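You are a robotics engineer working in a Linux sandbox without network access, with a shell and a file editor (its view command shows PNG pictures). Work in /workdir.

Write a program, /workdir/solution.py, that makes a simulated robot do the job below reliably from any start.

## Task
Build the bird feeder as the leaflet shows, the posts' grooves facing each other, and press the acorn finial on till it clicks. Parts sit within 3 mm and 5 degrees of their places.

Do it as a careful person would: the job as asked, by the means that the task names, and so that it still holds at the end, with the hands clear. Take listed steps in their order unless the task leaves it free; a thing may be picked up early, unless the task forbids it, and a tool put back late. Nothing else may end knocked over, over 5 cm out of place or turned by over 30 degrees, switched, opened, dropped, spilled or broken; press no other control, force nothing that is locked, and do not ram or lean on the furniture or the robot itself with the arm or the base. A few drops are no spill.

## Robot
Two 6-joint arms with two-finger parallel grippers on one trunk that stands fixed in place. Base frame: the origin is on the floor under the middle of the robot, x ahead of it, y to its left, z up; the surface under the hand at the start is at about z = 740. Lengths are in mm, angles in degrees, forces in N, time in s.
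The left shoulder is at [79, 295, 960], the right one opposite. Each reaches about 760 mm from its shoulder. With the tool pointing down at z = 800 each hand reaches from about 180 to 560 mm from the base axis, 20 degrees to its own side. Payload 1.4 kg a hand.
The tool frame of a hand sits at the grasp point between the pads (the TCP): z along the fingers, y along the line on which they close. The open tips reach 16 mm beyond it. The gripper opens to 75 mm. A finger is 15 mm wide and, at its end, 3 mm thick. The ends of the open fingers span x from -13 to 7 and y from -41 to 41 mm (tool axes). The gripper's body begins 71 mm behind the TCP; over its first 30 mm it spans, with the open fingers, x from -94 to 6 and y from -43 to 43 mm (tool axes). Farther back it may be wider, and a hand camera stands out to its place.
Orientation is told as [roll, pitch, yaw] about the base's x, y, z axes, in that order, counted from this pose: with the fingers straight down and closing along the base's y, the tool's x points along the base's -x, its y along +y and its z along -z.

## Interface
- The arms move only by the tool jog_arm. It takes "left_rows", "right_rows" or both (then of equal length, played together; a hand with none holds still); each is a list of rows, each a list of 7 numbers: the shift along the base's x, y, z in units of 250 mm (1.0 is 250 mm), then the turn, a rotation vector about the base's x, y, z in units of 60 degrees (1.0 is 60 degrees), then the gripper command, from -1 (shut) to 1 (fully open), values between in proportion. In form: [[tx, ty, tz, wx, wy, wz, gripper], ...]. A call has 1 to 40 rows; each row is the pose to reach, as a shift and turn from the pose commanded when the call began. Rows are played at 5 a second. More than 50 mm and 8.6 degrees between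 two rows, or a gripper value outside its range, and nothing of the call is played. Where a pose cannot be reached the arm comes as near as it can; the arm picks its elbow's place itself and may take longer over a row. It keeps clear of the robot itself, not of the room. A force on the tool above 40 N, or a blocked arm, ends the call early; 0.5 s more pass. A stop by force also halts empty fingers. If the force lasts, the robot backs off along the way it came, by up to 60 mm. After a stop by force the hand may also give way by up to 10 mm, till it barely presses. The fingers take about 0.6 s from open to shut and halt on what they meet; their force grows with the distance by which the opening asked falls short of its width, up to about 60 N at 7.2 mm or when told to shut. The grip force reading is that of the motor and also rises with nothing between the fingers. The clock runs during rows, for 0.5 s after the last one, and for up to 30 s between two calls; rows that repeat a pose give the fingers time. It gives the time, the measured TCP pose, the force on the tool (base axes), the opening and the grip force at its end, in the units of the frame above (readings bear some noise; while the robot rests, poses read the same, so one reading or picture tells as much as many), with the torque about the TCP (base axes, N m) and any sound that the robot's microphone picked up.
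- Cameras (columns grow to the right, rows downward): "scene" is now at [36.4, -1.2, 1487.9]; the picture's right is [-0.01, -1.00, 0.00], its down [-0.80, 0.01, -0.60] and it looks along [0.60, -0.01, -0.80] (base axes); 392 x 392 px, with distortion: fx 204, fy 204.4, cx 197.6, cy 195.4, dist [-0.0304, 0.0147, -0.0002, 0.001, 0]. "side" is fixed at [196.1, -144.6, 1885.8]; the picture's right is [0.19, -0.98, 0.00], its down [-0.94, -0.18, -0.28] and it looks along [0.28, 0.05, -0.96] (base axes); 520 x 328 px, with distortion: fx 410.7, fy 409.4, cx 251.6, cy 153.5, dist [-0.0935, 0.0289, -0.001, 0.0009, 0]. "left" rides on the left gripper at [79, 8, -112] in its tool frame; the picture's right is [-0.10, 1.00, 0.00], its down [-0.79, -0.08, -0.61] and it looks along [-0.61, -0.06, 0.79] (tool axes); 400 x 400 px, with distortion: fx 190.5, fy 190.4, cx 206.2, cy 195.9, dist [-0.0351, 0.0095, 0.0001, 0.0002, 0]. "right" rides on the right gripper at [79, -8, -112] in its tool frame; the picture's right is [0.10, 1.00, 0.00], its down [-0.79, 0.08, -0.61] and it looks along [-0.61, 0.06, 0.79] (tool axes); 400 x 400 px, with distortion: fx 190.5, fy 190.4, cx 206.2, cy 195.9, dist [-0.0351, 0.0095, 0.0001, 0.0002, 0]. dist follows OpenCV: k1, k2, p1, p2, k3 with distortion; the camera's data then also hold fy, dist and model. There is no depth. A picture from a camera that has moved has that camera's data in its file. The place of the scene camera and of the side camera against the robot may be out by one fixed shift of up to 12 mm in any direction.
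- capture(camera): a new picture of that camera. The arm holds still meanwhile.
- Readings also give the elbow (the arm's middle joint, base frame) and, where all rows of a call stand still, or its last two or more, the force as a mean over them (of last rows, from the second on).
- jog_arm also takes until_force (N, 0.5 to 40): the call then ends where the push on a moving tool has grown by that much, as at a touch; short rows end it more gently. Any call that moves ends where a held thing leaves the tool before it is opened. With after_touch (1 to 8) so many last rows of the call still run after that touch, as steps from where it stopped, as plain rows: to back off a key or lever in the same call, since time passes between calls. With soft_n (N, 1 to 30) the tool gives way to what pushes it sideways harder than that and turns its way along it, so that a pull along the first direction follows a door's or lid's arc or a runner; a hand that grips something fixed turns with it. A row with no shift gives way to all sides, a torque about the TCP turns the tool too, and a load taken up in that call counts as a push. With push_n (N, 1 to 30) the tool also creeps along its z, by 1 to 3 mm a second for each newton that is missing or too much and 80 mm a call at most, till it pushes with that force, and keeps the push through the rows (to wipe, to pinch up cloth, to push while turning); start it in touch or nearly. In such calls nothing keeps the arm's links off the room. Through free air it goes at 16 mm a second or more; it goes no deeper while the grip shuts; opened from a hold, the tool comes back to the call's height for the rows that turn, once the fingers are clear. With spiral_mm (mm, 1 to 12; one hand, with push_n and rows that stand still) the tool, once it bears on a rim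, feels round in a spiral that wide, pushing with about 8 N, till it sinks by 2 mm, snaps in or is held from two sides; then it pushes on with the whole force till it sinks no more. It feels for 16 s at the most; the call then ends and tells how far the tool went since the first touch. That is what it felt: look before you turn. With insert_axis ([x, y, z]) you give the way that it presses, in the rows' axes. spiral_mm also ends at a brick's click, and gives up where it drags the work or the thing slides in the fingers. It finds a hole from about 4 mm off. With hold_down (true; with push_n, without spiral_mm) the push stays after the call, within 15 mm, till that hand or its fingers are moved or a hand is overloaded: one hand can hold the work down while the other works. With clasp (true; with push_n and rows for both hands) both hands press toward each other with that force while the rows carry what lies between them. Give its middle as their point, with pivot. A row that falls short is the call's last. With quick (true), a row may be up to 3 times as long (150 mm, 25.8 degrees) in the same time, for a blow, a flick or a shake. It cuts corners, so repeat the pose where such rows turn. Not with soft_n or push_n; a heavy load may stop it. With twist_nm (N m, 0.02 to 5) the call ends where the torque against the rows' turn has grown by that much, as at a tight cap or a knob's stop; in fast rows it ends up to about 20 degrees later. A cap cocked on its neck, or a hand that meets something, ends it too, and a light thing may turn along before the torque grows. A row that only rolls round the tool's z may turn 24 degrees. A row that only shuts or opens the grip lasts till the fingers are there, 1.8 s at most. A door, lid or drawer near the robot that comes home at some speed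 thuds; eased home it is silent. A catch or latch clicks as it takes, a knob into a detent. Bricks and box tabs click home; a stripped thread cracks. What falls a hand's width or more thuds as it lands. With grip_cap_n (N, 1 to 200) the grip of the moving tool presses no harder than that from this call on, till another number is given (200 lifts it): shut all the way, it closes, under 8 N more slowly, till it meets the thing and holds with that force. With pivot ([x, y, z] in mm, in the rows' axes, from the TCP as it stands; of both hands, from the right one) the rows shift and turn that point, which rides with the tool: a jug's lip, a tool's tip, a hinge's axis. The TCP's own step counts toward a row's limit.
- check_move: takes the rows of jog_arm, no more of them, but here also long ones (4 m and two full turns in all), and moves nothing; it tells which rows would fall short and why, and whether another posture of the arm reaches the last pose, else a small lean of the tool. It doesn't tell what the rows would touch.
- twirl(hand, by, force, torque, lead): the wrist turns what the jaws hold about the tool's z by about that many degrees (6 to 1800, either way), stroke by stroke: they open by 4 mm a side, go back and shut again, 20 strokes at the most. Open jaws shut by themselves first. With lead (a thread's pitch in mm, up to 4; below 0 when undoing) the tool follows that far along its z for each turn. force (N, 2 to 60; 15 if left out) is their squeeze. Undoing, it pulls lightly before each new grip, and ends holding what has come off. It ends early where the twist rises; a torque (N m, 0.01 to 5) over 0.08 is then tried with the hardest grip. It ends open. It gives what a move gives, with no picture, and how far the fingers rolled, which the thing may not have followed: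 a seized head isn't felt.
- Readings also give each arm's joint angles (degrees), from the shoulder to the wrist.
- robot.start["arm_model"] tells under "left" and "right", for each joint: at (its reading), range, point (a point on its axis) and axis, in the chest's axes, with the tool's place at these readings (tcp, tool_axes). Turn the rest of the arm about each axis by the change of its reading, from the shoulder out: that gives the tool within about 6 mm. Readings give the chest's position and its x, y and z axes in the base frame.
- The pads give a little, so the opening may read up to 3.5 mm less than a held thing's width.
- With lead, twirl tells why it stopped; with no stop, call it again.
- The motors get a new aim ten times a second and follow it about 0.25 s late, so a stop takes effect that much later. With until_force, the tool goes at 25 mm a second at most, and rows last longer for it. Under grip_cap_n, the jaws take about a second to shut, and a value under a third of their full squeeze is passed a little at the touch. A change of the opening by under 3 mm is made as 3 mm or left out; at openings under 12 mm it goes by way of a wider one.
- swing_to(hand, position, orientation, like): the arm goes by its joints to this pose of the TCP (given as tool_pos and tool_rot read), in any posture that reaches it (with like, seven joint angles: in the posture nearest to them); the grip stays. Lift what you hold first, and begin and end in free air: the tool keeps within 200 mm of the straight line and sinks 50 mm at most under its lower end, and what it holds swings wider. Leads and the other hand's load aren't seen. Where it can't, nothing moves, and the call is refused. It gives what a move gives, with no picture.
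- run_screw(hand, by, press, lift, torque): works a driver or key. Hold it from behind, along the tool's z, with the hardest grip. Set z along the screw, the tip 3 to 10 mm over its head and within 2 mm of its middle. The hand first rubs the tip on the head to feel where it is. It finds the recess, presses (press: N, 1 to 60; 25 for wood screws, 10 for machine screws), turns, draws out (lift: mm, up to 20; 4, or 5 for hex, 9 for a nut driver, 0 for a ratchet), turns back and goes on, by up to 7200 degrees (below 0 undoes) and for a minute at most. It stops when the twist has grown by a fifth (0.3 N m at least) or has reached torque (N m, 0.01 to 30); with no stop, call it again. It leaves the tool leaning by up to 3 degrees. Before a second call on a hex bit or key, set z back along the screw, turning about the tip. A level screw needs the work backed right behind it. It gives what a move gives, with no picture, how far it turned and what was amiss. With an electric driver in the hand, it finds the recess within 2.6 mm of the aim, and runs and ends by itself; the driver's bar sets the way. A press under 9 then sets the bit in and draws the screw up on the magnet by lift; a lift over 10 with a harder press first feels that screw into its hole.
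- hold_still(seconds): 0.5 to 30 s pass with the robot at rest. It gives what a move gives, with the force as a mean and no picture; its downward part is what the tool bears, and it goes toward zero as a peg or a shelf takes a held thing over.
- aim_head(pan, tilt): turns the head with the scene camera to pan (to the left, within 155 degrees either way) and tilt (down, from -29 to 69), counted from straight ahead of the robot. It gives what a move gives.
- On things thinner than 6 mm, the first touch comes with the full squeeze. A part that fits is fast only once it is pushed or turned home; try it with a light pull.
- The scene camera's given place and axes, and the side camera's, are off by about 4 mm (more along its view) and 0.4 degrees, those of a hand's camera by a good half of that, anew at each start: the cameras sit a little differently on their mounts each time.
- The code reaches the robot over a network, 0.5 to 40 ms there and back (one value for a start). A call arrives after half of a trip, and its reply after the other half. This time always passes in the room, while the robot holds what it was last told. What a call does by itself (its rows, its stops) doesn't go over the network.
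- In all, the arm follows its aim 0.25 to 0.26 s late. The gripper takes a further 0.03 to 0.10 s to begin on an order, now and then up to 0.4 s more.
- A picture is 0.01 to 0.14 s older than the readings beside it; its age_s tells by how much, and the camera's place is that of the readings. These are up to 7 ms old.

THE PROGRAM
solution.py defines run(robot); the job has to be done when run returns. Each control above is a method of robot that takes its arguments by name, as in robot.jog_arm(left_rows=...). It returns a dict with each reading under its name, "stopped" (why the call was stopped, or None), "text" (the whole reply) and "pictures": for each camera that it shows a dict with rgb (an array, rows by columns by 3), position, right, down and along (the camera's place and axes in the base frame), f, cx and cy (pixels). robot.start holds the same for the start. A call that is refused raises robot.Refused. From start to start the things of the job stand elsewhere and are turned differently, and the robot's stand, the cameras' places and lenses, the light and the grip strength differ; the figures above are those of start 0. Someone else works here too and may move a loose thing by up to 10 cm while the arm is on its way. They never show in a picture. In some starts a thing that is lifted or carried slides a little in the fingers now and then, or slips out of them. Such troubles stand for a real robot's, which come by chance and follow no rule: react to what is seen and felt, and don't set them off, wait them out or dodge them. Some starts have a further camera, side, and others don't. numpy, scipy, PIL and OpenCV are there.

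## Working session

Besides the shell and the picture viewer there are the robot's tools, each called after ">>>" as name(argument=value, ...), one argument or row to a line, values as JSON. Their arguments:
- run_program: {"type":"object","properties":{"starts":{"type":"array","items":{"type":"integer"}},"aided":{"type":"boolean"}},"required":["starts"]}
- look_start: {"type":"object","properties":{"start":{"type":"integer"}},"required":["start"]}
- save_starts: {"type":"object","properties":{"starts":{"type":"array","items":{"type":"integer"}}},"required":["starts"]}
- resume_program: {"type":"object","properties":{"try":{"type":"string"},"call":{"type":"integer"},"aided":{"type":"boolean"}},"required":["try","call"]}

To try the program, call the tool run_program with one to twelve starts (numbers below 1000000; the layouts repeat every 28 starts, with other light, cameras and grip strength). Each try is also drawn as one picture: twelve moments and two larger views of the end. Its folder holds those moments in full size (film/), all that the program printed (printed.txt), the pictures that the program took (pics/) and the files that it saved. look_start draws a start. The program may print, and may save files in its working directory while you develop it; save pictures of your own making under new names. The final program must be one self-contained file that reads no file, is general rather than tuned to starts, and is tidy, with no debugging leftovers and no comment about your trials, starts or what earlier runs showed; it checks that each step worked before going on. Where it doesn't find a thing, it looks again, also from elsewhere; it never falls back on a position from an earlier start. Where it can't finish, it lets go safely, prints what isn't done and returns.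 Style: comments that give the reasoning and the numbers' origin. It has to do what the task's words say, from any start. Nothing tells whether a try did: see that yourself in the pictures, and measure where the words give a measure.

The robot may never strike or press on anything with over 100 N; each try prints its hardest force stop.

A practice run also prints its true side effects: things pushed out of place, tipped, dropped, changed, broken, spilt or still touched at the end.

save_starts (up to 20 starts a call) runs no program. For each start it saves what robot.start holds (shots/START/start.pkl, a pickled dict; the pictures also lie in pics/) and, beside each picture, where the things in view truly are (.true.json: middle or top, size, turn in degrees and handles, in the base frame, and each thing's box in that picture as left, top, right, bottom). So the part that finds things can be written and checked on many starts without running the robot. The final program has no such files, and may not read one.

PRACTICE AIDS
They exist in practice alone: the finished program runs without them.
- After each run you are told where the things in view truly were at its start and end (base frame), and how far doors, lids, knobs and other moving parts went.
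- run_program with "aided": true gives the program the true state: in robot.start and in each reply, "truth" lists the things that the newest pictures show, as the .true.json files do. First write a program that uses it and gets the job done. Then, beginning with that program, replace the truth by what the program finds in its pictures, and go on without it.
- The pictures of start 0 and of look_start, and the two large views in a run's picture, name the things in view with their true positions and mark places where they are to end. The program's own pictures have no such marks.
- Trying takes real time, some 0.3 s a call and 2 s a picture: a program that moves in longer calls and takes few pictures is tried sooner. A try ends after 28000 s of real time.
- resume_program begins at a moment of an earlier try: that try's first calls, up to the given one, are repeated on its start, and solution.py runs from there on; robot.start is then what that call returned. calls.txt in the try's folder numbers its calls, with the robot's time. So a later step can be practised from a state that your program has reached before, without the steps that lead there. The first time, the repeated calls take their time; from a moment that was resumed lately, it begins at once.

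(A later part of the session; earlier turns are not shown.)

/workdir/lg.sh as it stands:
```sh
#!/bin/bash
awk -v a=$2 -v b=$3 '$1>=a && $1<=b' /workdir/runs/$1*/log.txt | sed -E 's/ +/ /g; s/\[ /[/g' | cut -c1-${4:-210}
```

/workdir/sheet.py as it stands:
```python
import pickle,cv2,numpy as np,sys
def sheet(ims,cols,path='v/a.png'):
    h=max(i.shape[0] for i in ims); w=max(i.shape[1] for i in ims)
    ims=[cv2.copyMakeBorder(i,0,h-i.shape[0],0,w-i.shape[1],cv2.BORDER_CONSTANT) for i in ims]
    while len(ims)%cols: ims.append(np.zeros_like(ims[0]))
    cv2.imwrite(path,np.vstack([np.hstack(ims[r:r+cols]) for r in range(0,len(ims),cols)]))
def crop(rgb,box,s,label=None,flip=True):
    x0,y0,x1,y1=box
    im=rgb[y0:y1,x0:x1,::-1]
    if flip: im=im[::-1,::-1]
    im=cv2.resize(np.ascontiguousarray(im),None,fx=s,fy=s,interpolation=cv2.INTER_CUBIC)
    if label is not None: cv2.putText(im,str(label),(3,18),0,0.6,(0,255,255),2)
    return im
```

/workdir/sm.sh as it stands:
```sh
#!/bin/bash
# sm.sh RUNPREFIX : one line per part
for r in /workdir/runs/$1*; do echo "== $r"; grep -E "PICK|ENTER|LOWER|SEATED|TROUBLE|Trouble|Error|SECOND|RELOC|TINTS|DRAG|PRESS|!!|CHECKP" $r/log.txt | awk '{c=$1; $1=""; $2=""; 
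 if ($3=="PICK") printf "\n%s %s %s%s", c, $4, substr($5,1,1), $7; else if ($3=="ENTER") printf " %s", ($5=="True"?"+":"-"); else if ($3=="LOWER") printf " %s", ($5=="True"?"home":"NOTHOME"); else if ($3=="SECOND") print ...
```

```bash
cd /workdir && cp -r src /tmp/src_021 && ./sm.sh 021 | cut -c1-150 | grep -v "^$" | head -150
```

```text
== /workdir/runs/021_start1
    12  TINTS [('wall', 12, 0.09, array([346., 286.])), ('wall', 0, 9.0, array([350., 345.])), ('pane', 12, -0.07, array([343., 226.])), ('pane', 25, 
12 cone l20 - + home [ 0.1 0.1 -0.1] [-0.1 0.1 0. ] ck31
34 post l20 + home [0. 0. 0.] [-0.2 -0.2 0.3]
57 post r15 + home [-0. -0. -0.] [ 0.1 -0. -0.2] ck78
78 post l25 + home [-0.1 -0. -0. ] [ 0.1 -0.4 0.3] ck100
100 post l20 + home [-0.1 0.1 -0. ] [ 0.1 -0.1 0. ] ck118
118 post l20 + home [-0.8 -0.6 -0.1] [-0.7 0.3 0.4] ck136
136 wall l45 2nd + home [-1. -0.7 0.5] [-0.7 1.1 -0.3] ck157
157 wall l25 2nd + home [0.2 0.1 0. ] [ 0.3 -0. 0.2] ck179
179 pane r35 2nd + home [-0. -0. 0.] [ 1.2 -0. 0. ] ck201
201 pane l25 2nd + home [-0.3 -0.2 0. ] [-0.4 -0. 0.3] ck224
224 frame r15 + home [-0.1 -0.4 0.1] [-0. -0. -0.3] ck243
243 roof r40 + home [-0.5 -0.1 0.3] [0.1 0. 0.1] ck262
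262 cupola r40 + home [ 0.4 0.1 -0.1] [-0.2 0.3 0. ] ck279
279 acorn l38
    284  TROUBLE the acorn is not where it was
    285  RELOCATE acorn
    325  TROUBLE the acorn is not to be found
    325  TROUBLE no hand can bring the acorn to its place
    325  TROUBLE no hand can bring the acorn to its place
    325  TROUBLE no hand can bring the acorn to its place
    325  TROUBLE no hand can bring the acorn to its place
    325  TROUBLE no hand can bring the acorn to its place
    raise  hand can bring the {part.kind} to its place")
    solmod.Trouble:  hand can bring the acorn to its place
== /workdir/runs/021_start14
    12  TINTS [('wall', 11, 0.09, array([395., 243.])), ('wall', 9, 0.07, array([397., 303.])), ('pane', 12, -0.12, array([394., 183.])), ('pane', 20,
12 cone r40 + home [-0.2 0.1 0. ] [ 0.2 -0.1 -0. ] ck31
    31  DRAG right [493.5 -34.9 740. ] -14 -> [493.5 -34.9 740. ] 31
    42  DRAGGED [498.6 -34.2 740. ] 28
44 post l20 + home [-0.1 0. 0. ] [-0.3 0. -0.3]
65 post r25 + home [-0.3 0. -0. ] [-0.1 -0.2 0.3] ck86
86 post l20 + home [-0.1 -0. -0. ] [-0.1 -0.1 -0.5]
109 post r5 + home [ 0. -0.1 -0. ] [ 0.2 -0.2 0.1] ck132
132 post l20 + home [-0.1 0. 0. ] [-0.1 -0.3 -0.3] ck154
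154 post l20 + home [-0.1 0.1 0. ] [-0.3 -0.1 -0.1] ck172
172 wall l35 2nd + home [-0.4 -1.4 -0.9] [-1.8 0. 0.2]
193 wall r30 2nd + home [-0.8 1.4 0.6] [1.6 1.2 1.2] ck217
217 wall l35 2nd + home [-0.1 -1.3 -0.9] [-1.8 -0. 0.3] ck239
239 pane l40 2nd + home [0.2 0.6 0.4] [ 1. -0.6 0.7] ck262
262 pane l30 2nd + home [0. 0.3 1.7] [-0.4 -0.2 0.2] ck285
285 frame r20 - + home [0.4 0.4 0.1] [-0. -0.1 0.1] ck303
303 roof r25 + home [-0.1 -1.6 0.2] [ 0.2 0.2 -0.2] ck322
322 cupola r30 + home [ 0.5 -0.2 -0.4] [-0.5 0.1 0. ] ck338
338 acorn r88 home [ 0.9 -3.8 0. ] [-0. 0. -0.1]
351 acorn r63 2nd + home [-0.1 0. 1.5] [-0.1 -0.5 0. ] ck371
    371  PRESS
    381  !! None ['heard: snap']
    384  PRESSED True
== /workdir/runs/021_start15
    12  TINTS [('wall', 2, 0.08, array([421., 376.])), ('wall', 2, 0.07, array([425., 436.])), ('pane', 11, -0.02, array([417., 316.])), ('pane', 15, 
12 cone r40 + home [0.4 0. 0.2] [-0.1 0.2 0. ] ck32
    32  DRAG left [601.5 18.8 739.9] -51 -> [521.5 -11.2 739.9] -66
    48  DRAGGED [528.6 -5.7 740. ] -64
51 post l20 + home [0. 0.1 0. ] [-0.4 0. -0. ]
72 post l45 + home [-0.2 -0.2 0.1] [-0. -0.3 -0.7] ck91
91 post l20 + home [ 0.1 -0.1 0. ] [-0. 0.5 -0.6]
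109 post r25 + home [-0. -0.1 -0. ] [-0. 0. 0.3] ck132
132 post l30 + home [-0.2 0. 0. ] [-0.1 -0.1 0.2] ck153
153 post l20 + home [0.1 0.1 0. ] [-0.5 0.2 0.3] ck171
171 wall l40 2nd + home [-0.1 -1.3 -1. ] [-2.2 -0.4 -0.3]
192 wall r35 2nd + home [ 0. 2.1 -0.3] [ 2.9 -0.1 -0.1] ck217
217 wall l40 2nd + home [-0.3 0. -0. ] [ 1.9 -0. -0.2] ck244
244 pane l45 2nd + home [ 1.3 -1.5 -1.7] [-1.3 -1.5 0.6] ck269
269 pane l35 2nd + home [-1.4 0.8 0.2] [1.1 1.3 0.4] ck291
291 frame r30 + home [-0.1 0.6 0.1] [ 0.1 -0. 0. ] ck311
311 roof r35
    322  TROUBLE the base is not where it was
    323  RELOCATE base + home [-1.2 0.3 -0. ] [ 0.1 0. -0.1] ck339
339 cupola r40 - + home [ 0.5 -0.2 0.1] [ 0.2 -0.1 -0. ] ck358
358 acorn r88 home [ 1.2 3.4 -0. ] [-0. 0. -0.2]
371 acorn r63 2nd + home [-0.1 -0. 1.7] [ 0.1 -1. -0. ] ck391
    391  PRESS
    404  !! None ['heard: snap']
    407  PRESSED True
== /workdir/runs/021_start6
    12  TINTS [('wall', 3, 0.08, array([398., 252.])), ('wall', 3, 0.08, array([425., 306.])), ('pane', 18, -0.13, array([347., 143.])), ('pane', 14, 
12 cone r10 + home [ 0.1 -0.5 -0. ] [ 0.1 -0. -0. ] ck32
34 post l35 + home [-0.1 0. -0. ] [-0.2 -0.1 0.1]
57 post r10 + home [-0.3 -0. -0. ] [-0. -0.1 -0.3] ck78
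78 post l30 + home [-0.1 0. 0. ] [-0.1 -0.3 -0.1] ck99
99 post l30 + home [-0.1 0.1 0. ] [-0.3 -0.1 -0.2]
117 post r10 + home [ 0.2 -0.1 0. ] [ 0.2 -0. -0.2] ck138
138 post l30 + home [-0.1 0.1 0. ] [-0.4 -0.2 -0.1] ck159
159 wall l35 2nd + home [-0. 0.6 0.1] [-2.3 0. -0. ] ck181
181 wall l20 2nd + home [-0.5 -0.4 -0. ] [1.4 0. 0.2] ck203
203 pane l30 2nd + home [-0.2 -0.2 0. ] [-0.2 -0. 0.3] ck228
228 pane l20 2nd + home [-0.1 -0.1 0. ] [-0.2 -0. 0.2] ck250
250 frame r10 + home [-0.5 -0.4 0.1] [ 0.1 -0.1 -0.2] ck268
268 roof r20 + home [-0.6 -0.2 0.2] [-0.1 0.3 0.2] ck289
289 cupola r20 + home [ 0.2 -0.5 -0.2] [ 0.3 0.1 -0. ] ck305
305 acorn r53 + home [-0.2 -0.1 0.2] [ 0.1 -0.2 0. ] ck322
    322  PRESS
    329  !! None ['heard: snap']
    332  PRESSED True
== /workdir/runs/021_start8
    12  TINTS [('wall', 11, 0.1, array([373., 237.])), ('wall', 11, 0.07, array([374., 297.])), ('pane', 9, -0.13, array([372., 176.])), ('pane', 19, 
12 cone r20 + home [ 0.1 -0. 0. ] [-0. -0.1 0. ] ck31
    31  DRAG right [512.1 -48.3 740. ] -75 -> [487.1 -48.3 740. ] -60
    43  DRAGGED [492. -48.3 740. ] -62
45 post l25 + home [-0.1 0. 0. ] [-0.2 0.1 -0.1]
67 post r25 + home [-0.1 -0. -0. ] [-0. 0.1 -0.3] ck88
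88 post l25 + home [-0. 0. 0.] [-0.1 0. 0. ]
109 post r5 + home [-0.1 -0. -0. ] [-0.2 -0.3 0.1] ck131
131 post l30 + home [-0.2 -0. 0. ] [-0.1 -0.1 -0.2] ck153
153 post l35 + home [ 0. 0.1 -0. ] [-0.3 0.1 -0.3] ck171
171 wall l45 2nd + home [ 0. 0.2 -0. ] [1.1 0. 0. ]
193 wall r30 2nd + home [-0. 1.9 0.1] [3. 0.4 0.2] ck216
216 wall l45 2nd + home [ 0.2 -0.1 -0. ] [0.4 0. 0.3] ck241
241 pane l45 2nd + home [-0. 0. -0.] [-0.2 0. 0.1] ck264
264 pane l35 2nd + home [-1. 1.6 0.7] [1.6 1.4 1.2] ck289
289 frame r20 + home [ 0.3 -0.2 0.1] [ 0.2 -0.1 -0.3] ck308
308 roof r65 + home [ 0.2 -0.4 0.1] [ 0.1 -0.1 -0.5] ck326
326 cupola r30
    328  TROUBLE the cupola is not where it was
    329  RELOCATE cupola
333 cupola r40 + home [-0. 0.5 -0. ] [-0.2 0.2 0. ] ck350
350 acorn r98 home [-1.2 2.7 -4.1] [-0.3 2.7 0. ]
363 acorn r58 + home [-0.1 -0. 1.5] [ 0. -0.4 0. ] ck379
    379  PRESS
    387  !! None ['heard: snap']
    390  PRESSED True
== /workdir/runs/021_start9
    12  TINTS [('wall', 10, 0.09, array([376., 224.])), ('wall', 9, 0.06, array([355., 280.])), ('pane', 8, -0.17, array([397., 167.])), ('pane', 12, 
12 cone r30 + home [0.2 0.4 0.1] [0.1 0.1 0. ] ck32
34 post l25 + home [-1.5 -0.3 0.6] [0.2 0.5 1.5]
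56 post r15 + home [-0.1 0. -0. ] [-0.2 0. 0.5] ck77
77 post l25 + home [-0.1 -0. -0. ] [-0. 0.1 0.1] ck98
98 post l35 + home [-0.2 0.1 0. ] [-0.3 -0. 0.1]
119 post r10 + home [-0.2 -0.1 -0. ] [ 0.2 -0.2 -0.1] ck140
140 post l40
    154  TROUBLE the base is not where it was
    155  RELOCATE base + home [-0. 0.1 0.1] [-0.2 -0. -0.1] ck171
171 wall l40 2nd + home [ 0.1 -0.4 0.8] [-1.3 0.2 -0.3] ck194
194 wall l25 2nd + home [ 0.2 -0.8 -0.8] [-1.1 -0.2 -0.2] ck217
217 pane r30 2nd + home [ 1.3 0.8 -0.4] [ 1.5 -1.5 -0.5] ck240
240 pane l25 2nd + home [-0.4 0.2 0. ] [-0.3 -0. 0.2] ck262
262 frame r10 + home [0.2 0.1 0.2] [-0.1 -0.2 -0.4] ck279
279 roof r25 + home [0.1 0.6 0.2] [0.1 0.2 0.2] ck299
299 cupola r20 + home [-0.1 -0.5 -0.2] [0.6 0.4 0. ] ck316
316 acorn r88 home [ 0.4 0.9 -1.8] [-1.8 1.7 -0.1]
329 acorn r58 2nd + home [-0.1 0. 1.4] [-0.2 -0.2 0. ] ck348
    348  PRESS
    356  !! None ['heard: snap']
    359  PRESSED True
```

```bash
cd /workdir && ./lg.sh 021_start1/ 272 325 170 2>/dev/null || true; awk '$1>=272' runs/021_start1/log.txt | sed -E 's/ +/ /g; s/\[ /[/g' | cut -c1-170 | head -90
```

```text
 272 558.4 confirm base True 1263/0.94/0.94/3 
 272 558.4 pic 76 roof:1263/0.94/2 post :280/0.99/0 panel:241/1.00/2 rel [-0.6 1. 52.1] [-0.2 -0.2 0.1] F [1.7 0.5 1.5] gap 54.3
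 272 558.4 SHIFTED cupola
 272 558.4 confirm cupola True 277/0.86/0.71/1 rel [-1.7 -0.7 54.2] [0.4 -0.1 0.2] F [1.7 0.5 1.5] gap 54.3 doubt [0.4, 0.3, 0.2, 0.3, 0.3, 0.7]
 273 560.1 line r miss [0.1 0.8 0.2] rel [0.2 -0.9 41.8] [-0.2 -0. -0.2] F [0.5 -0.2 0.1] gap 54.3 
 274 560.1 confirm base True 1302/0.92/0.94/2 
 274 560.1 pic 77 roof:1302/0.92/3 post :281/1.00/1 panel:229/1.00/1 rel [-0.1 -0.7 42.2] [-0.2 -0.1 -0.2] F [0.5 -0.2 0.1] gap 54.3
 274 560.1 confirm cupola True 277/0.75/0.70/0 rel [-0.1 -0.6 42.2] [-0. -0.1 -0.2] F [0.5 -0.2 0.1] gap 54.3 doubt [0.3, 0.2, 0.1, 0.2, 0.2, 0.6]
 275 563.1 stroke True corner [-0.8 -1.6 -10.7] rel [-0.8 -1.6 17.3] [-0.2 0.4 0.1] F [0.3 0.3 0.3] gap 54.3
 275 563.1 ENTER cupola True [0. 0.]
 276 565.1 stroke True corner [-0.3 -0.5 -27.3] rel [-0.3 -0.5 0.7] [0.1 0.1 -0.1] F [-0.5 -1.6 4.4] gap 54.3
 276 565.1 LOWER cupola True
 277 566.6 grip 74.0 gap 74.4 rel [0. 0. 0.] [0. 0. 0.] F [-1. -0.3 0.1] gap 74.4
 278 568.3 line r miss [0.1 -0.1 1.3] rel [0. 0. 0.] [0. 0. 0.] F [-0.7 -0.1 -0.6] gap 74.4 
 279 568.3 confirm base True 2003/0.89/0.92/3 
 279 568.3 pic 78 base:323/0.86/2 panel:351/1.00/10 roof:1260/0.91/4 post :265/0.99/1 rel [0. 0. 0.] [0. 0. 0.] F [-0.7 -0.1 -0.6] gap 74.4
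 279 568.3 confirm cupola True 219/0.90/0.81/2 rel [0.4 0.1 -0.1] [-0.2 0.3 0. ] F [-0.7 -0.1 -0.6] gap 74.4 doubt [0.2, 0.2, 0.2, 0.2, 0.2, 0.0]
 279 568.3 SEATED rel [0.4 0.1 -0.1] [-0.2 0.3 0. ] F [-0.7 -0.1 -0.6] gap 74.4
 279 568.3 CHECKPOINT 12
 279 568.3 PICK acorn left tilt 38 [614.5 -0.5 751.6]
 280 573.8 travel r [201.1 -518.9 1008.8] q [-54.4 7.3 90.2 82.7 -0. -0.4] err [-0.1 -0.5 0.4 -0.1 0. -0. ]
 281 580.3 travel l [588.3 98.1 867.2] q [-11.5 65.9 33.8 61.6 -42.4 -55.6] err [0.2 0.5 -0.7 0.5 -0.1 -0.5]
 282 580.3 pic 79 base:621/0.92/4 roof:480/0.95/6 post:229/0.97/0 post:162/0.99/0 
 282 580.3 confirm acorn True 87/0.98/1.00/3 
 283 583.5 travel l [590.3 41.8 780.7] q [-18.4 59.9 71.2 8.7 -31. -23.5] err [-0.1 -0.1 -0.5 0.3 -0.1 -0.2]
 284 583.5 pic 80 base:380/0.91/1 post:270/0.95/2 frame:151/0.68/1 post:254/0.92/0 roof:153/0.88/4 
 284 583.5 confirm acorn False 107/0.04/0.00/0 
 284 583.5 TROUBLE the acorn is not where it was
 285 585.7 line l miss [0.1 0.1 1.7] 
 285 585.7 RELOCATE acorn
 286 591.1 travel l [194.9 512.5 1010.1] q [54.3 6.7 90.8 82.5 0.2 0.8] err [0.3 0.1 -0.3 0.2 -0.2 -0.3]
 287 591.1 pic 81 panel:252/0.87/1 base:238/0.95/2 post :200/1.00/2 roof:354/0.86/4 
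 287 591.1 find acorn False 0.30 [614.8 -0.1 751.6] -59
 287 591.1 find acorn False 0.30 [614.8 -0.1 751.6] -59
 288 598.2 travel r [560.6 -268.6 872.5] q [-10.4 60. 49.4 72.6 61.3 90.8] err [-0.1 -0.1 -0. 0.5 0.2 -0.1]
 289 598.2 pic 82 base:595/0.95/2 roof:363/0.92/0 frame:241/0.82/1 post:221/0.88/0 post:250/0.96/0 post:151/0.97/0 
 289 598.2 find acorn True 0.88 [535.9 -61.8 751.5] 145
 290 605.8 travel r [200.2 -517.2 1008.5] q [-54.5 6.8 90.9 82.3 0.1 -0.2] err [-0.1 0.1 -0.3 0.4 -0.1 -0.3]
 291 612.1 travel l [579. 154.5 894.5] q [-5.8 61. 36.6 69. -44.1 -63.2] err [0.1 -0.1 -0.7 0.6 -0. -0.1]
 292 612.1 pic 83 base:679/0.91/2 roof:483/0.93/1 post:182/0.90/0 post:192/0.93/0 
 292 612.1 find acorn True 0.83 [535.7 -61.1 751.5] 144
 293 617.1 travel l [196.3 513.9 1009.3] q [54.4 6.9 90.7 82.3 -0.1 0.4] err [0.2 -0.1 -0.2 0.3 0.1 0.1]
 294 623.2 travel l [343.8 156.7 886.5] q [-10. 4.9 127.2 31.1 -43. -57.8] err [-0.3 0. 0. -0.5 0.2 0.4]
 295 623.2 pic 84 base:576/0.93/1 roof:282/0.90/2 post:177/0.91/0 post:157/0.92/0 
 295 623.2 find acorn True 0.55 [537.1 -64.7 751.5] 151
 296 629.2 travel l [195. 512. 1010.8] q [54.5 6.8 90.6 82.9 0. 0.4] err [0. 0.1 -0.1 -0.3 -0. 0.1]
 297 636.6 travel r [324. -268.1 862.2] q [-19.2 16.7 126.3 54.5 60.1 107.7] err [-0.1 0. -0. -0.2 0.1 -0. ]
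 298 636.6 pic 85 base:628/0.83/3 roof:302/0.91/2 post:221/0.90/0 post:197/0.97/1 
 298 636.6 find acorn False 0.30 [537.1 -64.6 751.5] 151
 298 636.6 find acorn False 0.30 [537.1 -64.6 751.5] 151
 299 643.6 travel r [200.5 -518.2 1008.6] q [-54.7 6.6 91. 82.2 0.4 -0.1] err [0.2 0.3 -0.5 0.5 -0.4 -0.4]
 300 649.9 travel l [586.3 155.2 884. ] q [-5.6 63.8 33.5 69.3 -44.1 -63.7] err [0.1 -0.9 1.2 -0.3 -0.1 0.1]
 301 649.9 pic 86 base:675/0.89/2 roof:463/0.91/1 post:183/0.95/0 post:194/0.99/0 
 301 649.9 find acorn True 0.74 [537.2 -60.9 751.5] 147
 302 655.1 travel l [196. 512.4 1010.4] q [54.4 6.7 90.7 82.6 0. 0.4] err [0.1 0.1 -0.2 0.1 -0. 0. ]
 303 662.4 travel r [565.3 -269.1 863. ] q [-10.3 61.5 48.8 71.3 61.4 90.4] err [0.1 0.3 -0.4 0.4 0. -0.1]
 304 662.4 pic 87 base:572/0.90/1 roof:337/0.89/0 frame:171/0.78/1 post:214/0.87/0 post:225/0.97/0 
 304 662.4 find acorn True 0.88 [536.9 -63.1 751.5] 146
 305 669.4 travel r [200.5 -518.4 1009.7] q [-54.7 6.9 90.5 82.7 0.3 -0.3] err [0.1 -0.1 0. -0.1 -0.3 -0.2]
 306 674.9 travel r [284.7 -368.3 922. ] q [-25.8 -12. 129.3 51.9 28.5 62.4] err [0.1 0. -0.1 -0.2 -0.1 -0.1]
 307 674.9 pic 88 base:444/0.95/0 panel:215/0.98/4 
 307 674.9 find acorn True 0.52 [538.1 -66.5 751.5] -158
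 308 680.2 travel r [200.3 -517. 1008.7] q [-54.6 6.7 90.9 82.5 0.2 -0.3] err [0.1 0.1 -0.4 0.2 -0.2 -0.2]
 309 687.6 travel l [326.3 -48. 1067.1] q [-47.4 26.4 53.6 75.8 -16.9 -24.2] err [0.4 -0.4 0.6 0. -0.1 -0.2]
 310 687.6 pic 89 base:297/0.79/0 roof:794/0.86/5 cupol:246/0.65/1 
 310 687.6 find acorn False 0.30 [538.1 -66.5 751.5] -158
 310 687.6 find acorn False 0.30 [538.1 -66.5 751.5] -158
 311 693.3 travel l [195.8 512.1 1010.7] q [54.4 6.4 91. 82.6 0.1 0.6] err [0.1 0.4 -0.5 0.1 -0.1 -0.1]
 312 697.7 travel r [508.7 -332.7 922.6] q [-6.9 27. 86.3 41.5 14.6 23.7] err [0.2 -0.2 0.3 -0.3 -0.4 -0.2]
 313 697.7 pic 90 base:431/0.95/1 roof:151/0.98/0 
 313 697.7 find acorn True 0.94 [536.6 -63. 751.5] 146
 314 701.5 travel r [200.9 -517.7 1007.7] q [-54.7 6.9 90.9 82.4 0.3 -0.1] err [0.2 -0.1 -0.4 0.3 -0.3 -0.3]
 315 706.9 travel l [285.5 368.8 923. ] q [27.2 -11.3 128.8 51.9 -28.4 -58.9] err [0.1 0.2 -0. -0. -0.3 -0.4]
 316 706.9 pic 91 panel:647/0.97/3 post :497/0.98/0 base:266/0.87/5 
 316 706.9 find acorn False 0.30 [536.6 -63. 751.5] 146
 316 706.9 find acorn False 0.30 [536.6 -63. 751.5] 146
 317 712.0 travel l [198.2 513.6 1010.4] q [54.3 7.1 90.3 82.8 -0.1 0.6] err [0.2 -0.3 0.2 -0.1 0.1 -0.1]
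 318 720.5 travel r [314.7 204.1 923.1] q [62.2 56.1 37.4 58. 0.3 -1.9] err [-0. 0.5 -1. 0.9 -0.1 0.1]
 319 720.5 pic 92 panel:629/0.84/3 post :433/0.98/1 
 319 720.5 find acorn False 0.30 [536.6 -63. 751.5] 146
 319 720.5 find acorn False 0.30 [536.6 -63. 751.5] 146
 320 728.2 travel r [201.1 -517.6 1008.1] q [-54.4 6.7 91. 82.3 -0.1 -0.4] err [-0.1 0.1 -0.5 0.4 0.1 -0.1]
 321 732.6 travel l [524.7 366.7 921.7] q [13.2 37. 69.8 56.1 -24.7 -44.2] err [0.2 0.2 -0.5 0.2 -0.2 -0.3]
 322 732.6 pic 93 post :494/0.98/1 panel:335/0.70/0 base:397/0.93/2 roof:297/0.94/1 
 322 732.6 find acorn True 0.81 [537.5 -60.2 751.5] 144
 323 738.1 travel l [198. 513.4 1011.1] q [54.3 6.8 90.4 82.6 0.1 0.7] err [0.2 -0. 0.1 0. -0.1 -0.3]
 324 745.0 travel r [357. 89.3 986.4] q [53.9 20.4 87.9 29.7 -8.6 -10. ] err [0. 0. -0.4 0.2 0. 0.1]
 325 745.0 pic 94 panel:475/0.80/1 post :361/0.98/1 roof:256/1.00/0 
 325 745.0 find acorn False 0.30 [537.5 -60.2 751.5] 144
 325 745.0 find acorn False 0.30 [537.5 -60.2 751.5] 144
```

```bash
cd /workdir && cat > lg.sh <<'E'
#!/bin/bash
d=/workdir/runs/$1; [ -d $d ] || d=$(ls -d /workdir/runs/$1* | head -1)
awk -v a=$2 -v b=$3 '$1>=a && $1<=b' $d/log.txt | sed -E 's/ +/ /g; s/\[ /[/g; s/ F \[[^]]*\]//; s/ err \[.*//' | cut -c1-${4:-170}
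E
./lg.sh 021_start9 147 158; echo; ./lg.sh 021_start15 317 326; echo; ./lg.sh 021_start8 326 334; cat show.py ld.py
```

```text
 147 299.4 confirm post rack True 1145/0.97/0.94/3 
 147 299.4 pic 43 post :641/1.00/2 
 147 299.4 confirm post True 474/0.95/0.88/1 
 148 300.8 line l miss [0.7 -0.6 1.4] 
 149 302.3 grip 0 gap 23.2 
 150 304.4 line l miss [-0.8 0.4 3.3] 
 150 304.4 SEAT post [347.2 -1.2 748.1]
 151 309.8 travel l [343.4 -2.6 884.9] q [-53.4 22.3 104.5 31.4 31.7 48.6]
 152 309.8 confirm base True 2934/0.88/0.94/21 
 152 309.8 pic 44 base:1356/0.93/13 panel:441/0.95/1 post :343/1.00/3 roof:352/0.89/0 post:726/0.93/10 pane:248/0.89/0 post:573/0.89/0 pane:312/0.78/2 rel [2.4 -2. 38.6] 
 152 309.8 confirm post True 467/0.75/0.89/6 rel [3.6 -0.5 39.5] [0.8 -0.7 0.2] gap 23.2 doubt [0.3, 0.1, 0.1, 0.1, 0.3, 0.4]
 153 311.2 line l miss [0.2 -0.2 -0.4] rel [-0.1 0.4 30.4] [0.3 -0.1 0.3] gap 23.2 
 154 311.2 confirm base False 2952/0.89/0.94/47 
 154 311.2 TROUBLE the base is not where it was
 155 313.6 line l miss [0.7 -2.1 -1.6] 
 155 313.6 RELOCATE base
 156 318.6 travel l [191.5 523. 1006.8] q [54.4 7.3 90.7 82.9 0.3 0.7]
 157 318.6 pic 46 panel:254/0.98/0 post :210/0.94/1 roof:334/0.83/1 frame:322/0.90/0 
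 157 318.6 find base True 1.11 [399.3 -48.7 758. ] 2
 158 324.2 travel r [340.6 -18.6 890.1] q [49.2 24.4 96. 50.4 -25.9 -67.2]

 317 654.8 line r miss [2.4 0.4 1.9] 
 318 655.9 line r miss [-0.4 0.7 -0.1] 
 319 657.4 grip 0 gap 37.6 
 320 659.1 line r miss [2.3 -0.3 4.9] 
 320 659.1 SEAT roof [528.2 -2.6 868.1]
 321 663.7 travel r [521.8 -5.8 962.5] q [33.5 42.5 54.1 49.3 -5.1 -4.6]
 322 663.7 confirm base False 229/0.95/0.15/7 
 322 663.7 TROUBLE the base is not where it was
 323 665.8 line r miss [0.2 0.1 1.4] 
 323 665.8 RELOCATE base
 324 671.4 travel r [209.2 -508.1 1008.6] q [-54.5 7. 90.5 82.5 -0.3 -0.3]
 325 671.4 pic 89 panel:217/0.97/0 post :174/0.88/0 roof:233/0.82/4 
 325 671.4 find base True 0.97 [528.2 -2.8 758. ] -64
 326 677.5 travel l [498.9 107.6 937.4] q [-19.8 40. 60.9 64.4 -24.6 -56.4]

 326 663.7 confirm base True 1809/0.78/0.94/2 
 326 663.7 pic 89 frame:245/0.86/2 rel [0. 0. 0.] [0. 0. 0.] gap 55.6
 326 663.7 confirm roof True 1203/0.90/0.97/1 rel [0.2 -0.4 0.1] [0.1 -0.1 -0.5] gap 55.6 doubt [0.2, 0.2, 0.2, 0.2, 0.2, 0.3]
 326 663.7 SEATED rel [0.2 -0.4 0.1] [0.1 -0.1 -0.5] gap 55.6
 326 663.7 CHECKPOINT 11
 326 663.7 PICK cupola right tilt 30 [333.3 -217.9 749.2]
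 327 670.8 travel r [330. -245.9 797.8] q [1.1 14.4 134.4 27.7 29.6 80.1]
 328 670.8 pic 90 base:498/0.87/0 post:202/0.93/0 
 328 670.8 confirm cupola False 271/0.05/0.00/1 
 328 670.8 TROUBLE the cupola is not where it was
 329 673.8 line r miss [0.9 0.1 1.2] 
 329 673.8 RELOCATE cupola
 330 679.8 travel r [207.4 -507.1 1008.1] q [-54.4 6.9 90.9 82.3 0.2 -0.6]
 331 679.8 pic 91 panel:262/0.88/0 base:287/0.96/0 post :186/0.94/1 roof:377/0.87/0 
 331 679.8 find cupola True 1.25 [430.5 -218.2 749. ] 0
 332 684.9 travel r [410.4 -236.9 840.2] q [3.3 17.3 119. 27. 24.9 51.9]
 333 684.9 pic 92 base:353/0.95/1 acorn:188/0.93/0 post:164/0.92/0 
 333 684.9 find cupola True 1.13 [430.1 -218.2 749. ] 2
 333 684.9 PICK cupola right tilt 40 [430.1 -218.2 749. ]
 334 687.1 travel r [413.6 -249.2 792. ] q [-3.1 24. 126.6 10.8 35.4 57.5]
"""show.py RUN n n n ... [-s scale] [-b x0,y0,x1,y1] [-r]: sheet of the program's pictures with the fitted edges"""
import sys,pickle,glob,cv2,numpy as np
from sheet import sheet
a=sys.argv[1:]; run=glob.glob('runs/%s*'%a.pop(0))[0]; s=1.5; box=(60,20,340,260); raw=False; cols=None
def opt(f):
    if f in a: i=a.index(f); v=a[i+1]; del a[i:i+2]; return v
s=float(opt('-s') or s); b=opt('-b'); box=tuple(map(int,b.split(','))) if b else box; cols=opt('-c')
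if '-r' in a: a.remove('-r'); raw=True
S=pickle.load(open(run+'/shots.pkl','rb')); ims=[]
ns=[n for x in a for n in (range(int(x.split('-')[0]),int(x.split('-')[1])+1) if '-' in x else [int(x)])]
for n in ns:
    if n>=len(S): break
    call,(cam,p),pts=S[n]
    im=cv2.resize(np.ascontiguousarray(p['rgb'][...,::-1]),None,fx=s,fy=s,interpolation=cv2.INTER_CUBIC)
    for P,seen in ([] if raw else pts):
        for q in ((P+.5)*s-.5).round().astype(int): cv2.circle(im,tuple(q),0 if s<2.5 else 1,(0,255,255) if seen else (255,0,255),-1)
    bx=box if cam!='scene' or b else (60,70,340,310)
    im=im[int(bx[1]*s):int(bx[3]*s),int(bx[0]*s):int(bx[2]*s)]
    if cam!='scene': im=np.ascontiguousarray(im[::-1,::-1])
    cv2.putText(im,'%d %s c%d'%(n,cam[0],call),(3,14),0,0.5,(0,255,0),1); ims.append(im)
sheet(ims,int(cols or max(1,min(len(ims),1700//ims[0].shape[1]))))
import sys,pickle,lib
sys.modules['solmod']=lib
class Tap: pass
lib.Tap=Tap
from lib import *
np.set_printoptions(precision=2,suppress=True,linewidth=190)
```

```bash
cd /workdir && cat src/30_picture.py
```

```text
# ---------------------------------------------------------------------------
# Pictures: colours, and the fit of a shape's edges to the edges seen.
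# ---------------------------------------------------------------------------

# Colours as (log red/green, log blue/green) from neutral grey. Shade and blur move a colour
# toward grey, so each is a ray: its usual value, the weakest and strongest share of that,
# and the angle by which it may stray.
COLOURS = {
    "table": ((-0.13, 0.16), 0.4, 2.5, 40),
    "green": ((-0.21, -0.23), 0.35, 2.0, 32),
    "pale": ((0.135, -0.27), 0.3, 1.6, 17),
    "oak": ((0.26, -0.48), 0.55, 2.0, 12),
    "cedar": ((0.45, -0.37), 0.35, 2.0, 13),
    "red": ((0.69, -0.10), 0.35, 2.0, 19),
}
PAINTS = [*COLOURS, "glass", "paper"]
GAMMA = 2.0  # of the cameras; with it the fitted sizes come out as round numbers
STEP = 0.25  # px between the points at which a line across an edge is read


def soft(x):
    return np.clip(0.5 + x, 0, 1)


class Picture:
    def __init__(self, shot, grey=None):
        self.reported = shift(*shot["position"])
        u, _, vt = np.linalg.svd(np.array([shot["right"], shot["down"], shot["along"]]).T)
        self.reported[:3, :3] = u @ vt
        self.focal = np.array([shot["f"], shot.get("fy", shot["f"])])
        self.centre = np.array([shot["cx"], shot["cy"]])
        self.distortion = np.array(shot.get("dist", np.zeros(5)), float)
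        rgb = np.asarray(shot["rgb"], np.float32)[..., :3]
        self.size = np.array(rgb.shape[1::-1])
        # Blur spreads light, not its gamma-coded value: only in linear light is an edge where it seems.
        self.light = (rgb / 255) ** GAMMA
        smooth = cv2.GaussianBlur(rgb, (0, 0), 0.7) + 4
        self.bright = smooth.mean(2)
        chroma = np.log(smooth[..., ::2] / smooth[..., 1:2])
        # The blue table is the white balance; a picture with little of it keeps the camera's last one.
        blue = (chroma[..., 1] - chroma[..., 0] > 0.14) & (chroma[..., 1] > 0.03) & (self.bright > 45)
        if blue.mean() > (0.01 if grey is None else 0.2):
            grey = np.median(chroma[blue], 0) - COLOURS["table"][0]
        self.grey = grey
        self.chroma = (chroma - (0 if grey is None else grey)).astype(np.float32)
        self.matches = {}

    def match(self, colour):
        """How well each pixel fits the colour, from 0 to 1."""
        if colour not in self.matches:
            red, blue = self.chroma[..., 0], self.chroma[..., 1]
            if colour == "glass":    # a pane takes red out of whatever lies behind it
                fit = soft((0.09 - red) / 0.08) * (1 - self.match("table"))
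            elif colour == "paper":
                fit = soft((0.13 - np.hypot(red - 0.015, blue + 0.04)) / 0.05) * soft((self.bright - 110) / 30)
            else:
                (u, v), weakest, strongest, stray = COLOURS[colour]
                along, across = (red * u + blue * v) / (u * u + v * v), (red * v - blue * u) / (u * u + v * v)
                fit = (soft((along - weakest) / 0.25) * soft((strongest - along) / 0.4)
                       * soft((stray - np.abs(np.arctan2(across, along)) / RAD) / (0.6 * stray)))
            self.matches[colour] = fit.astype(np.float32)
        return self.matches[colour]

    def project(self, points):
        """Pixels of points that are given in the camera's frame."""
        depth = np.maximum(points[..., 2], 1.0)
        x, y = points[..., 0] / depth, points[..., 1] / depth
        k1, k2, p1, p2, k3 = self.distortion
        r = np.minimum(x * x + y * y, 3.0)
        gain = 1 + r * (k1 + r * (k2 + r * k3))
        return np.stack([x * gain + 2 * p1 * x * y + p2 * (r + 2 * x * x),
                         y * gain + 2 * p2 * x * y + p1 * (r + 2 * y * y)], -1) * self.focal + self.centre

    def rays(self, pixels):
        plain = (np.asarray(pixels, float).reshape(-1, 1, 2) - self.centre) / self.focal
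        flat = cv2.undistortPoints(plain, np.eye(3), self.distortion).reshape(-1, 2)
        return np.column_stack([flat, np.ones(len(flat))])

    def contains(self, pixels, border=3):
        return ((pixels > border) & (pixels < self.size - 1 - border)).all(-1)

    @staticmethod
    def read(image, pixels, method=cv2.INTER_LINEAR):
        return cv2.remap(image, pixels.astype(np.float32), None, method, borderMode=cv2.BORDER_REPLICATE)


def unhidden(eye, points, bodies, balls=None):
    """Which points the eye sees past the bodies, given as (shape, pose, swell), and past the balls."""
    seen = np.ones(len(points), bool)
    ways = points - eye
    lengths = np.maximum((ways * ways).sum(1), 1e-9)

    def passes(centre, radius):
        nearest = np.clip(ways @ (centre - eye) / lengths, 0, 1)[:, None] * ways + eye
        return seen & (((nearest - centre) ** 2).sum(1) < radius ** 2)

    for shape, pose, swell in bodies:
        near = np.flatnonzero(passes(carry(pose, shape.centre), shape.radius + max(swell, 0)))
        if len(near):
            back = inverse(pose)
            seen[near] = np.isinf(shape.entries(carry(back, eye), carry(back, points[near]), swell).min(1))
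    for ball in () if balls is None else balls:
        seen &= ~passes(ball[:3], ball[3])
    return seen


class Outline:
    """Points on the visible edges of some rigidly joined shapes, as one picture should show them."""

    def __init__(self, picture, camera, members, others, balls=None, spacing=3.0):
        self.picture, self.camera = picture, camera
        eye, to_camera = camera[:3, 3], inverse(camera)
        # A shape's own edges lie on its skin, so it hides only what is a little under that.
        bodies = [(shape, pose, -0.35) for shape, pose in members] + others
        columns, self.expected = [], 0.0
        for shape, pose in members:
            ends = carry(pose, shape.edges(carry(inverse(pose), eye)))
            ends = ends[carry(to_camera, ends)[..., 2].min(1) > 15]
            pixels = picture.project(carry(to_camera, ends))
            length = np.linalg.norm(pixels[:, 1] - pixels[:, 0], axis=1)
            count = np.clip(np.round(length / spacing), 1, 40).astype(int) * (length > 0.3)
            edge = np.repeat(np.arange(len(ends)), count)
            share = (np.arange(len(edge)) - np.repeat(np.cumsum(count) - count, count) + 0.5) / count[edge]
            way = ends[edge, 1] - ends[edge, 0]
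            points = ends[edge, 0] + way * share[:, None]
            keep = picture.contains(picture.project(carry(to_camera, points))) & (points[:, 2] > TABLE - 2)
            keep[keep] = unhidden(eye, points[keep], bodies, balls)
            points, way, edge = points[keep], way[keep], edge[keep]
            if not len(points):
                continue
            pixels = picture.project(carry(to_camera, points))
            along = picture.project(carry(to_camera, points + way * 0.01)) - pixels
            normal = along[:, ::-1] * (-1, 1) / np.linalg.norm(along, axis=1)[:, None]
            # Which colour of this shape, if any, lies just to either side of the edge.
            sides = []
            for sign in (-1, 1):
                far = carry(inverse(pose) @ camera, picture.rays(pixels + sign * 0.6 * normal) * 3000)
                entries = shape.entries(carry(inverse(pose), eye), far)
                sides.append(np.where(np.isinf(entries.min(1)), "", np.array(shape.colours)[entries.argmin(1)]))
            stands_for = np.minimum(length[edge] / count[edge], 6.0)
            columns.append((points, pixels, normal, np.stack(sides, 1), stands_for, np.bincount(edge)[edge]))
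        self.length = 0.0
        if columns:
            self.points, self.pixels, self.normal, self.sides, self.span, self.fellows = (
                np.concatenate(column) for column in zip(*columns))
            self.length = self.span.sum()
            local = carry(to_camera, self.points)
            self.scale = picture.focal[0] / local[:, 2]
            slant = -(self.normal * local[:, :2]).sum(1) / local[:, 2]
            self.pull = np.column_stack([self.normal, slant]) * self.scale[:, None] @ camera[:3, :3].T

    def slopes(self, pivot):
        """Pixels that each edge point moves across its edge per mm and degree of a nudge about pivot."""
        return np.hstack([self.pull, np.cross(self.points - pivot, self.pull) * RAD])

    def scan(self, reach, step):
        """Across each edge point: offsets, edge strength, and the own colour's fit on either side."""
        gap = max(1, round(1.0 / step))
        count = int(reach / step) + 2 * gap
        offsets = np.arange(-count, count + 1) * step
        across = self.pixels[:, None] + self.normal[:, None] * offsets[None, :, None]
        along = (self.normal[:, ::-1] * (1, -1))[:, None] * np.minimum(self.span / 3, 1.2)[:, None, None]
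        light = sum(Picture.read(self.picture.light, across + k * along, cv2.INTER_CUBIC) for k in (-1, 0, 1)) / 3
        change = np.linalg.norm(light[:, 3 * gap:-gap] - light[:, gap:-3 * gap], axis=2)
        level = np.linalg.norm(light[:, 3 * gap:-gap] + light[:, gap:-3 * gap], axis=2) / 2
        own = np.where(self.sides[:, 0] != "", self.sides[:, 0], self.sides[:, 1])
        fits = np.zeros((2,) + change.shape, np.float32)
        for side, window in enumerate((slice(0, -4 * gap), slice(4 * gap, None))):
            wanted = np.where(self.sides[:, side] != "", self.sides[:, side], own)
            for colour in set(wanted) - {""}:
                rows = wanted == colour
                fits[side, rows] = Picture.read(self.picture.match(colour), across[rows][:, window])
        inside = (self.sides != "").T[:, :, None]
        return offsets[2 * gap:-2 * gap], change, change / (level + 0.03), (fits * inside).max(0), (fits * ~inside).max(0)

    def likeness(self, reach):
        """Table of how much each offset looks like this edge, for searching."""
        offsets, _, contrast, inner, outer = self.scan(reach, 1.0)
        rim = (self.sides == "").any(1)[:, None]
        table = np.minimum(contrast / 0.45, 1) * (0.25 + 0.75 * inner) * 0.6 + rim * (inner - outer) * 0.5 + inner * 0.15
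        return offsets, (table * self.span[:, None]).astype(np.float32)

    def nearest_edges(self, reach):
        """Offset of the best edge near each point, its error in px (inf: none), and the colour's fit."""
        offsets, change, contrast, inner, _ = self.scan(reach.max() + 0.5, STEP)
        peak = np.zeros(change.shape, bool)
        peak[:, 1:-1] = (change[:, 1:-1] > change[:, :-2]) & (change[:, 1:-1] >= change[:, 2:])
        worth = peak * np.minimum(contrast, 0.7) * (0.3 + 0.7 * inner) * np.exp(-1.2 * (offsets / reach[:, None]) ** 2)
        worth[np.abs(offsets) > reach[:, None] + 0.3] = 0
        rows, best = np.arange(len(change)), np.clip(worth.argmax(1), 1, len(offsets) - 2)
        before, at, after = (change[rows, best + k] for k in (-1, 0, 1))
        offset = offsets[best] + STEP * np.clip((before - after) / (2 * (before - 2 * at + after) - 1e-9), -1, 1)
        strength = contrast[rows, best]
        error = np.where((worth[rows, best] > 0) & (strength > 0.1), np.hypot(0.18, 0.07 / (strength + 1e-3)), np.inf)
        return offset, error, inner[:, len(offsets) // 2]


class Sighting:
    """Result of fitting shapes to a picture: a nudge about pivot, and what the edges say about it."""

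    def __init__(self, picture, camera, members, others, balls, pivot, spread, rng):
        self.step, self.length = np.zeros(6), 0.0
        self.edge_share = self.colour_share = self.score = self.surprise = 0.0

        def outline(spacing):
            moved = nudge(self.step, pivot)
            return Outline(picture, camera, [(shape, moved @ pose) for shape, pose in members], others, balls, spacing)

        values, vectors = np.linalg.eigh(spread)
        root = vectors * np.sqrt(np.maximum(values, 1e-10))
        prior = np.linalg.inv(root @ root.T)
        seen = outline(3.0)
        self.expected = seen.length
        if seen.length < 15:
            return
        doubt = np.linalg.norm(seen.slopes(pivot) @ root, axis=1)
        if np.percentile(doubt, 80) > 0.9:
            white, width = np.zeros(6), np.eye(6) * 1.2
            for reach in (3 * doubt.max() + 2, doubt.max() + 3):
                white, width = self.search(seen, pivot + self.step[:3], root, white, width, min(reach, 45), rng)
                self.step = root @ white
                seen = outline(3.0)
                if seen.length < 15:
                    return
        for widest in (2.5, 1.8, 1.2):
            reach = np.clip(2.5 * np.linalg.norm(seen.slopes(pivot) @ root, axis=1) + 0.8, 1.2, widest)
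            offset, error, colour = seen.nearest_edges(reach)
            slopes = seen.slopes(pivot + self.step[:3])
            # Points of one edge share a bias (bevel, shade) of about 0.15 px and 0.1 mm: it must not average out.
            weight = 1 / (error ** 2 * 3 / seen.span + seen.fellows * (0.15 ** 2 + (0.1 * seen.scale) ** 2))
            change = np.zeros(6)
            for _ in range(6):
                trust = weight / (1 + ((offset - slopes @ change) / (0.45 * widest)) ** 2) ** 2
                self.information = slopes.T * trust @ slopes
                self.evidence = slopes.T @ (trust * (offset + slopes @ self.step))
                change = np.linalg.solve(self.information + prior, self.evidence) - self.step
            self.step = self.step + change
            hit = np.isfinite(error) & (np.abs(offset - slopes @ change) < 0.7)
            self.length = seen.length
            # Lines within the outline may well be too faint or too close together to show.
            self.edge_share = np.average(hit, weights=seen.span * np.where(hit | (seen.sides == "").any(1), 1, 0.4))
            self.colour_share = np.average(colour, weights=seen.span)
            self.score = (seen.span * (hit * (0.5 + 0.5 * colour) - 0.35)).sum()
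            if widest > 1.2:
                seen = outline(3.0)
                if seen.length < 15:
                    break
        self.surprise = float(self.step @ prior @ self.step)

    @property
    def good(self):
        return self.length > 25 and self.edge_share > 0.55 and self.colour_share > 0.4 and self.surprise < 45

    def search(self, seen, pivot, root, white, width, reach, rng):
        """Cross-entropy search in the prior's whitened coordinates, on the tabled likeness."""
        offsets, table = seen.likeness(reach)
        rows = np.arange(0, len(table), len(table) // 300 + 1)
        slopes, start = seen.slopes(pivot)[rows] @ root, white
        for _ in range(4):
            tries = white + rng.standard_normal((700, 6)) @ width.T
            columns = np.clip(np.rint((tries - start) @ slopes.T - offsets[0]), 0, len(offsets) - 1).astype(int)
            score = table[rows, columns].sum(1) / seen.span[rows].sum() - 0.005 * (tries ** 2).sum(1)
            best = tries[np.argsort(-score)[:24]]
            white = best[:8].mean(0)
            width = np.linalg.cholesky(np.cov(best.T) + 1e-3 * np.eye(6))
        return white, width * 1.5


def silhouette(picture, camera, members, zoom, border):
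    """The members painted far to near, as a colour number per pixel (0: none), and the patch's corner."""
    local = np.concatenate([carry(inverse(camera) @ pose, shape.corners) for shape, pose in members])
    if local[:, 2].min() < 30:
        return None, None
    pixels = (picture.project(local) + 0.5) * zoom - 0.5
    corner = np.floor(pixels.min(0)).astype(int) - border
    patch = np.zeros(np.ceil(pixels.max(0)).astype(int)[::-1] - corner[::-1] + border + 1, np.uint8)
    fine = ((pixels - corner) * 16).round().astype(np.int32)
    counts = np.array([len(hull) for shape, _ in members for hull in shape.hulls])
    starts, colours = np.cumsum(counts) - counts, [colour for shape, _ in members for colour in shape.colours]
    for k in np.argsort(-np.linalg.norm(np.add.reduceat(local, starts), axis=1) / counts):
        outline = cv2.convexHull(fine[starts[k]:starts[k] + counts[k]])
        cv2.fillConvexPoly(patch, outline, PAINTS.index(colours[k]) + 1, shift=4)
    return patch, corner


class Search:
    """Finds where the members' colours are, by sliding their silhouette over a picture.

    Pixels that other things have taken count as outside.
    """

    BORDER = 120

    def __init__(self, picture, camera, members, pitch, taken):
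        self.picture, self.camera, self.members, self.pitch = picture, camera, members, pitch
        self.middle = np.mean([carry(pose, shape.centre) for shape, pose in members], 0)
        self.radius = max(np.linalg.norm(carry(pose, shape.centre) - self.middle) + shape.radius for shape, pose in members)
        self.colours = {colour for shape, _ in members for colour in shape.colours}
        self.main = picture.match(members[0][0].colour) * (1 - taken)
        self.layers = {colour: picture.match(colour) * (1 - 0.8 * taken) for colour in self.colours}
        self.layers["outside"] = (1 - self.main + np.maximum(picture.match("table"), taken)) / 2
        self.zoomed = {}

    def slide(self, name, zoom, mask, low, high):
        if (name, zoom) not in self.zoomed:
            layer = cv2.resize(self.layers[name], None, fx=zoom, fy=zoom,
                               interpolation=cv2.INTER_AREA if zoom < 1 else cv2.INTER_LINEAR)
            self.zoomed[name, zoom] = np.pad(layer, self.BORDER, constant_values=0.3)
        window = self.zoomed[name, zoom][low[1]:high[1], low[0]:high[0]]
        return cv2.matchTemplate(window, mask.astype(np.float32), cv2.TM_CCORR)

    def near(self, pose):
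        """The best level shift of this pose within the pitch, as (score, pose)."""
        point = carry(pose, self.middle)
        local = carry(inverse(self.camera), point)
        pixel = self.picture.project(local)
        if local[2] < 60 or not self.picture.contains(pixel, 0):
            return 0.0, pose
        scale = self.picture.focal[0] / local[2]
        (column, row), wide = pixel.astype(int), int((0.75 * self.pitch + self.radius / 2) * scale) + 2
        around = self.main[max(row - wide, 0):row + wide, max(column - wide, 0):column + wide]
        if around.sum() < 0.05 * (self.radius * scale) ** 2:
            return 0.0, pose
        zoom = 2.0 ** min(1, math.floor(math.log2(34 / (self.radius * scale))))
        reach = int(0.75 * self.pitch * scale * zoom) + 2
        patch, corner = silhouette(self.picture, self.camera, [(s, pose @ p) for s, p in self.members], zoom, 4)
        if patch is None:
            return 0.0, pose
        low, high = corner + self.BORDER - reach, corner + self.BORDER + reach + patch.shape[::-1]
        if low.min() < 0 or (high > self.picture.size * zoom + 2 * self.BORDER - 1).any():
            return 0.0, pose
        inside = (patch > 0).astype(np.uint8)
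        ring = cv2.dilate(inside, np.ones((7, 7), np.uint8)) - inside
        fits = sum(self.slide(colour, zoom, patch == PAINTS.index(colour) + 1, low, high) for colour in self.colours)
        _, score, _, at = cv2.minMaxLoc(fits / inside.sum() * self.slide("outside", zoom, ring, low, high) / ring.sum())
        ray = self.camera[:3, :3] @ self.picture.rays(pixel + (np.array(at) - reach) / zoom)[0]
        move = self.camera[:3, 3] + ray * (point[2] - self.camera[2, 3]) / min(ray[2], -1e-3) - point
        return score * (np.linalg.norm(move) < 2 * self.pitch), shift(*move) @ pose

    def ranked(self, places, attitudes):
        """All places in a few attitudes, then the best places in all of them; best first."""
        few = [attitudes[int(len(attitudes) * share)] for share in (0, 0.27, 0.62)][:len(attitudes)]
        rough = {place: max(self.near(shift(*place) @ way)[0] for way in few) for place in places}
        found = [self.near(shift(*place) @ way) for place in sorted(rough, key=rough.get)[-7:] for way in attitudes]
        return sorted(found, key=lambda pair: -pair[0])
```

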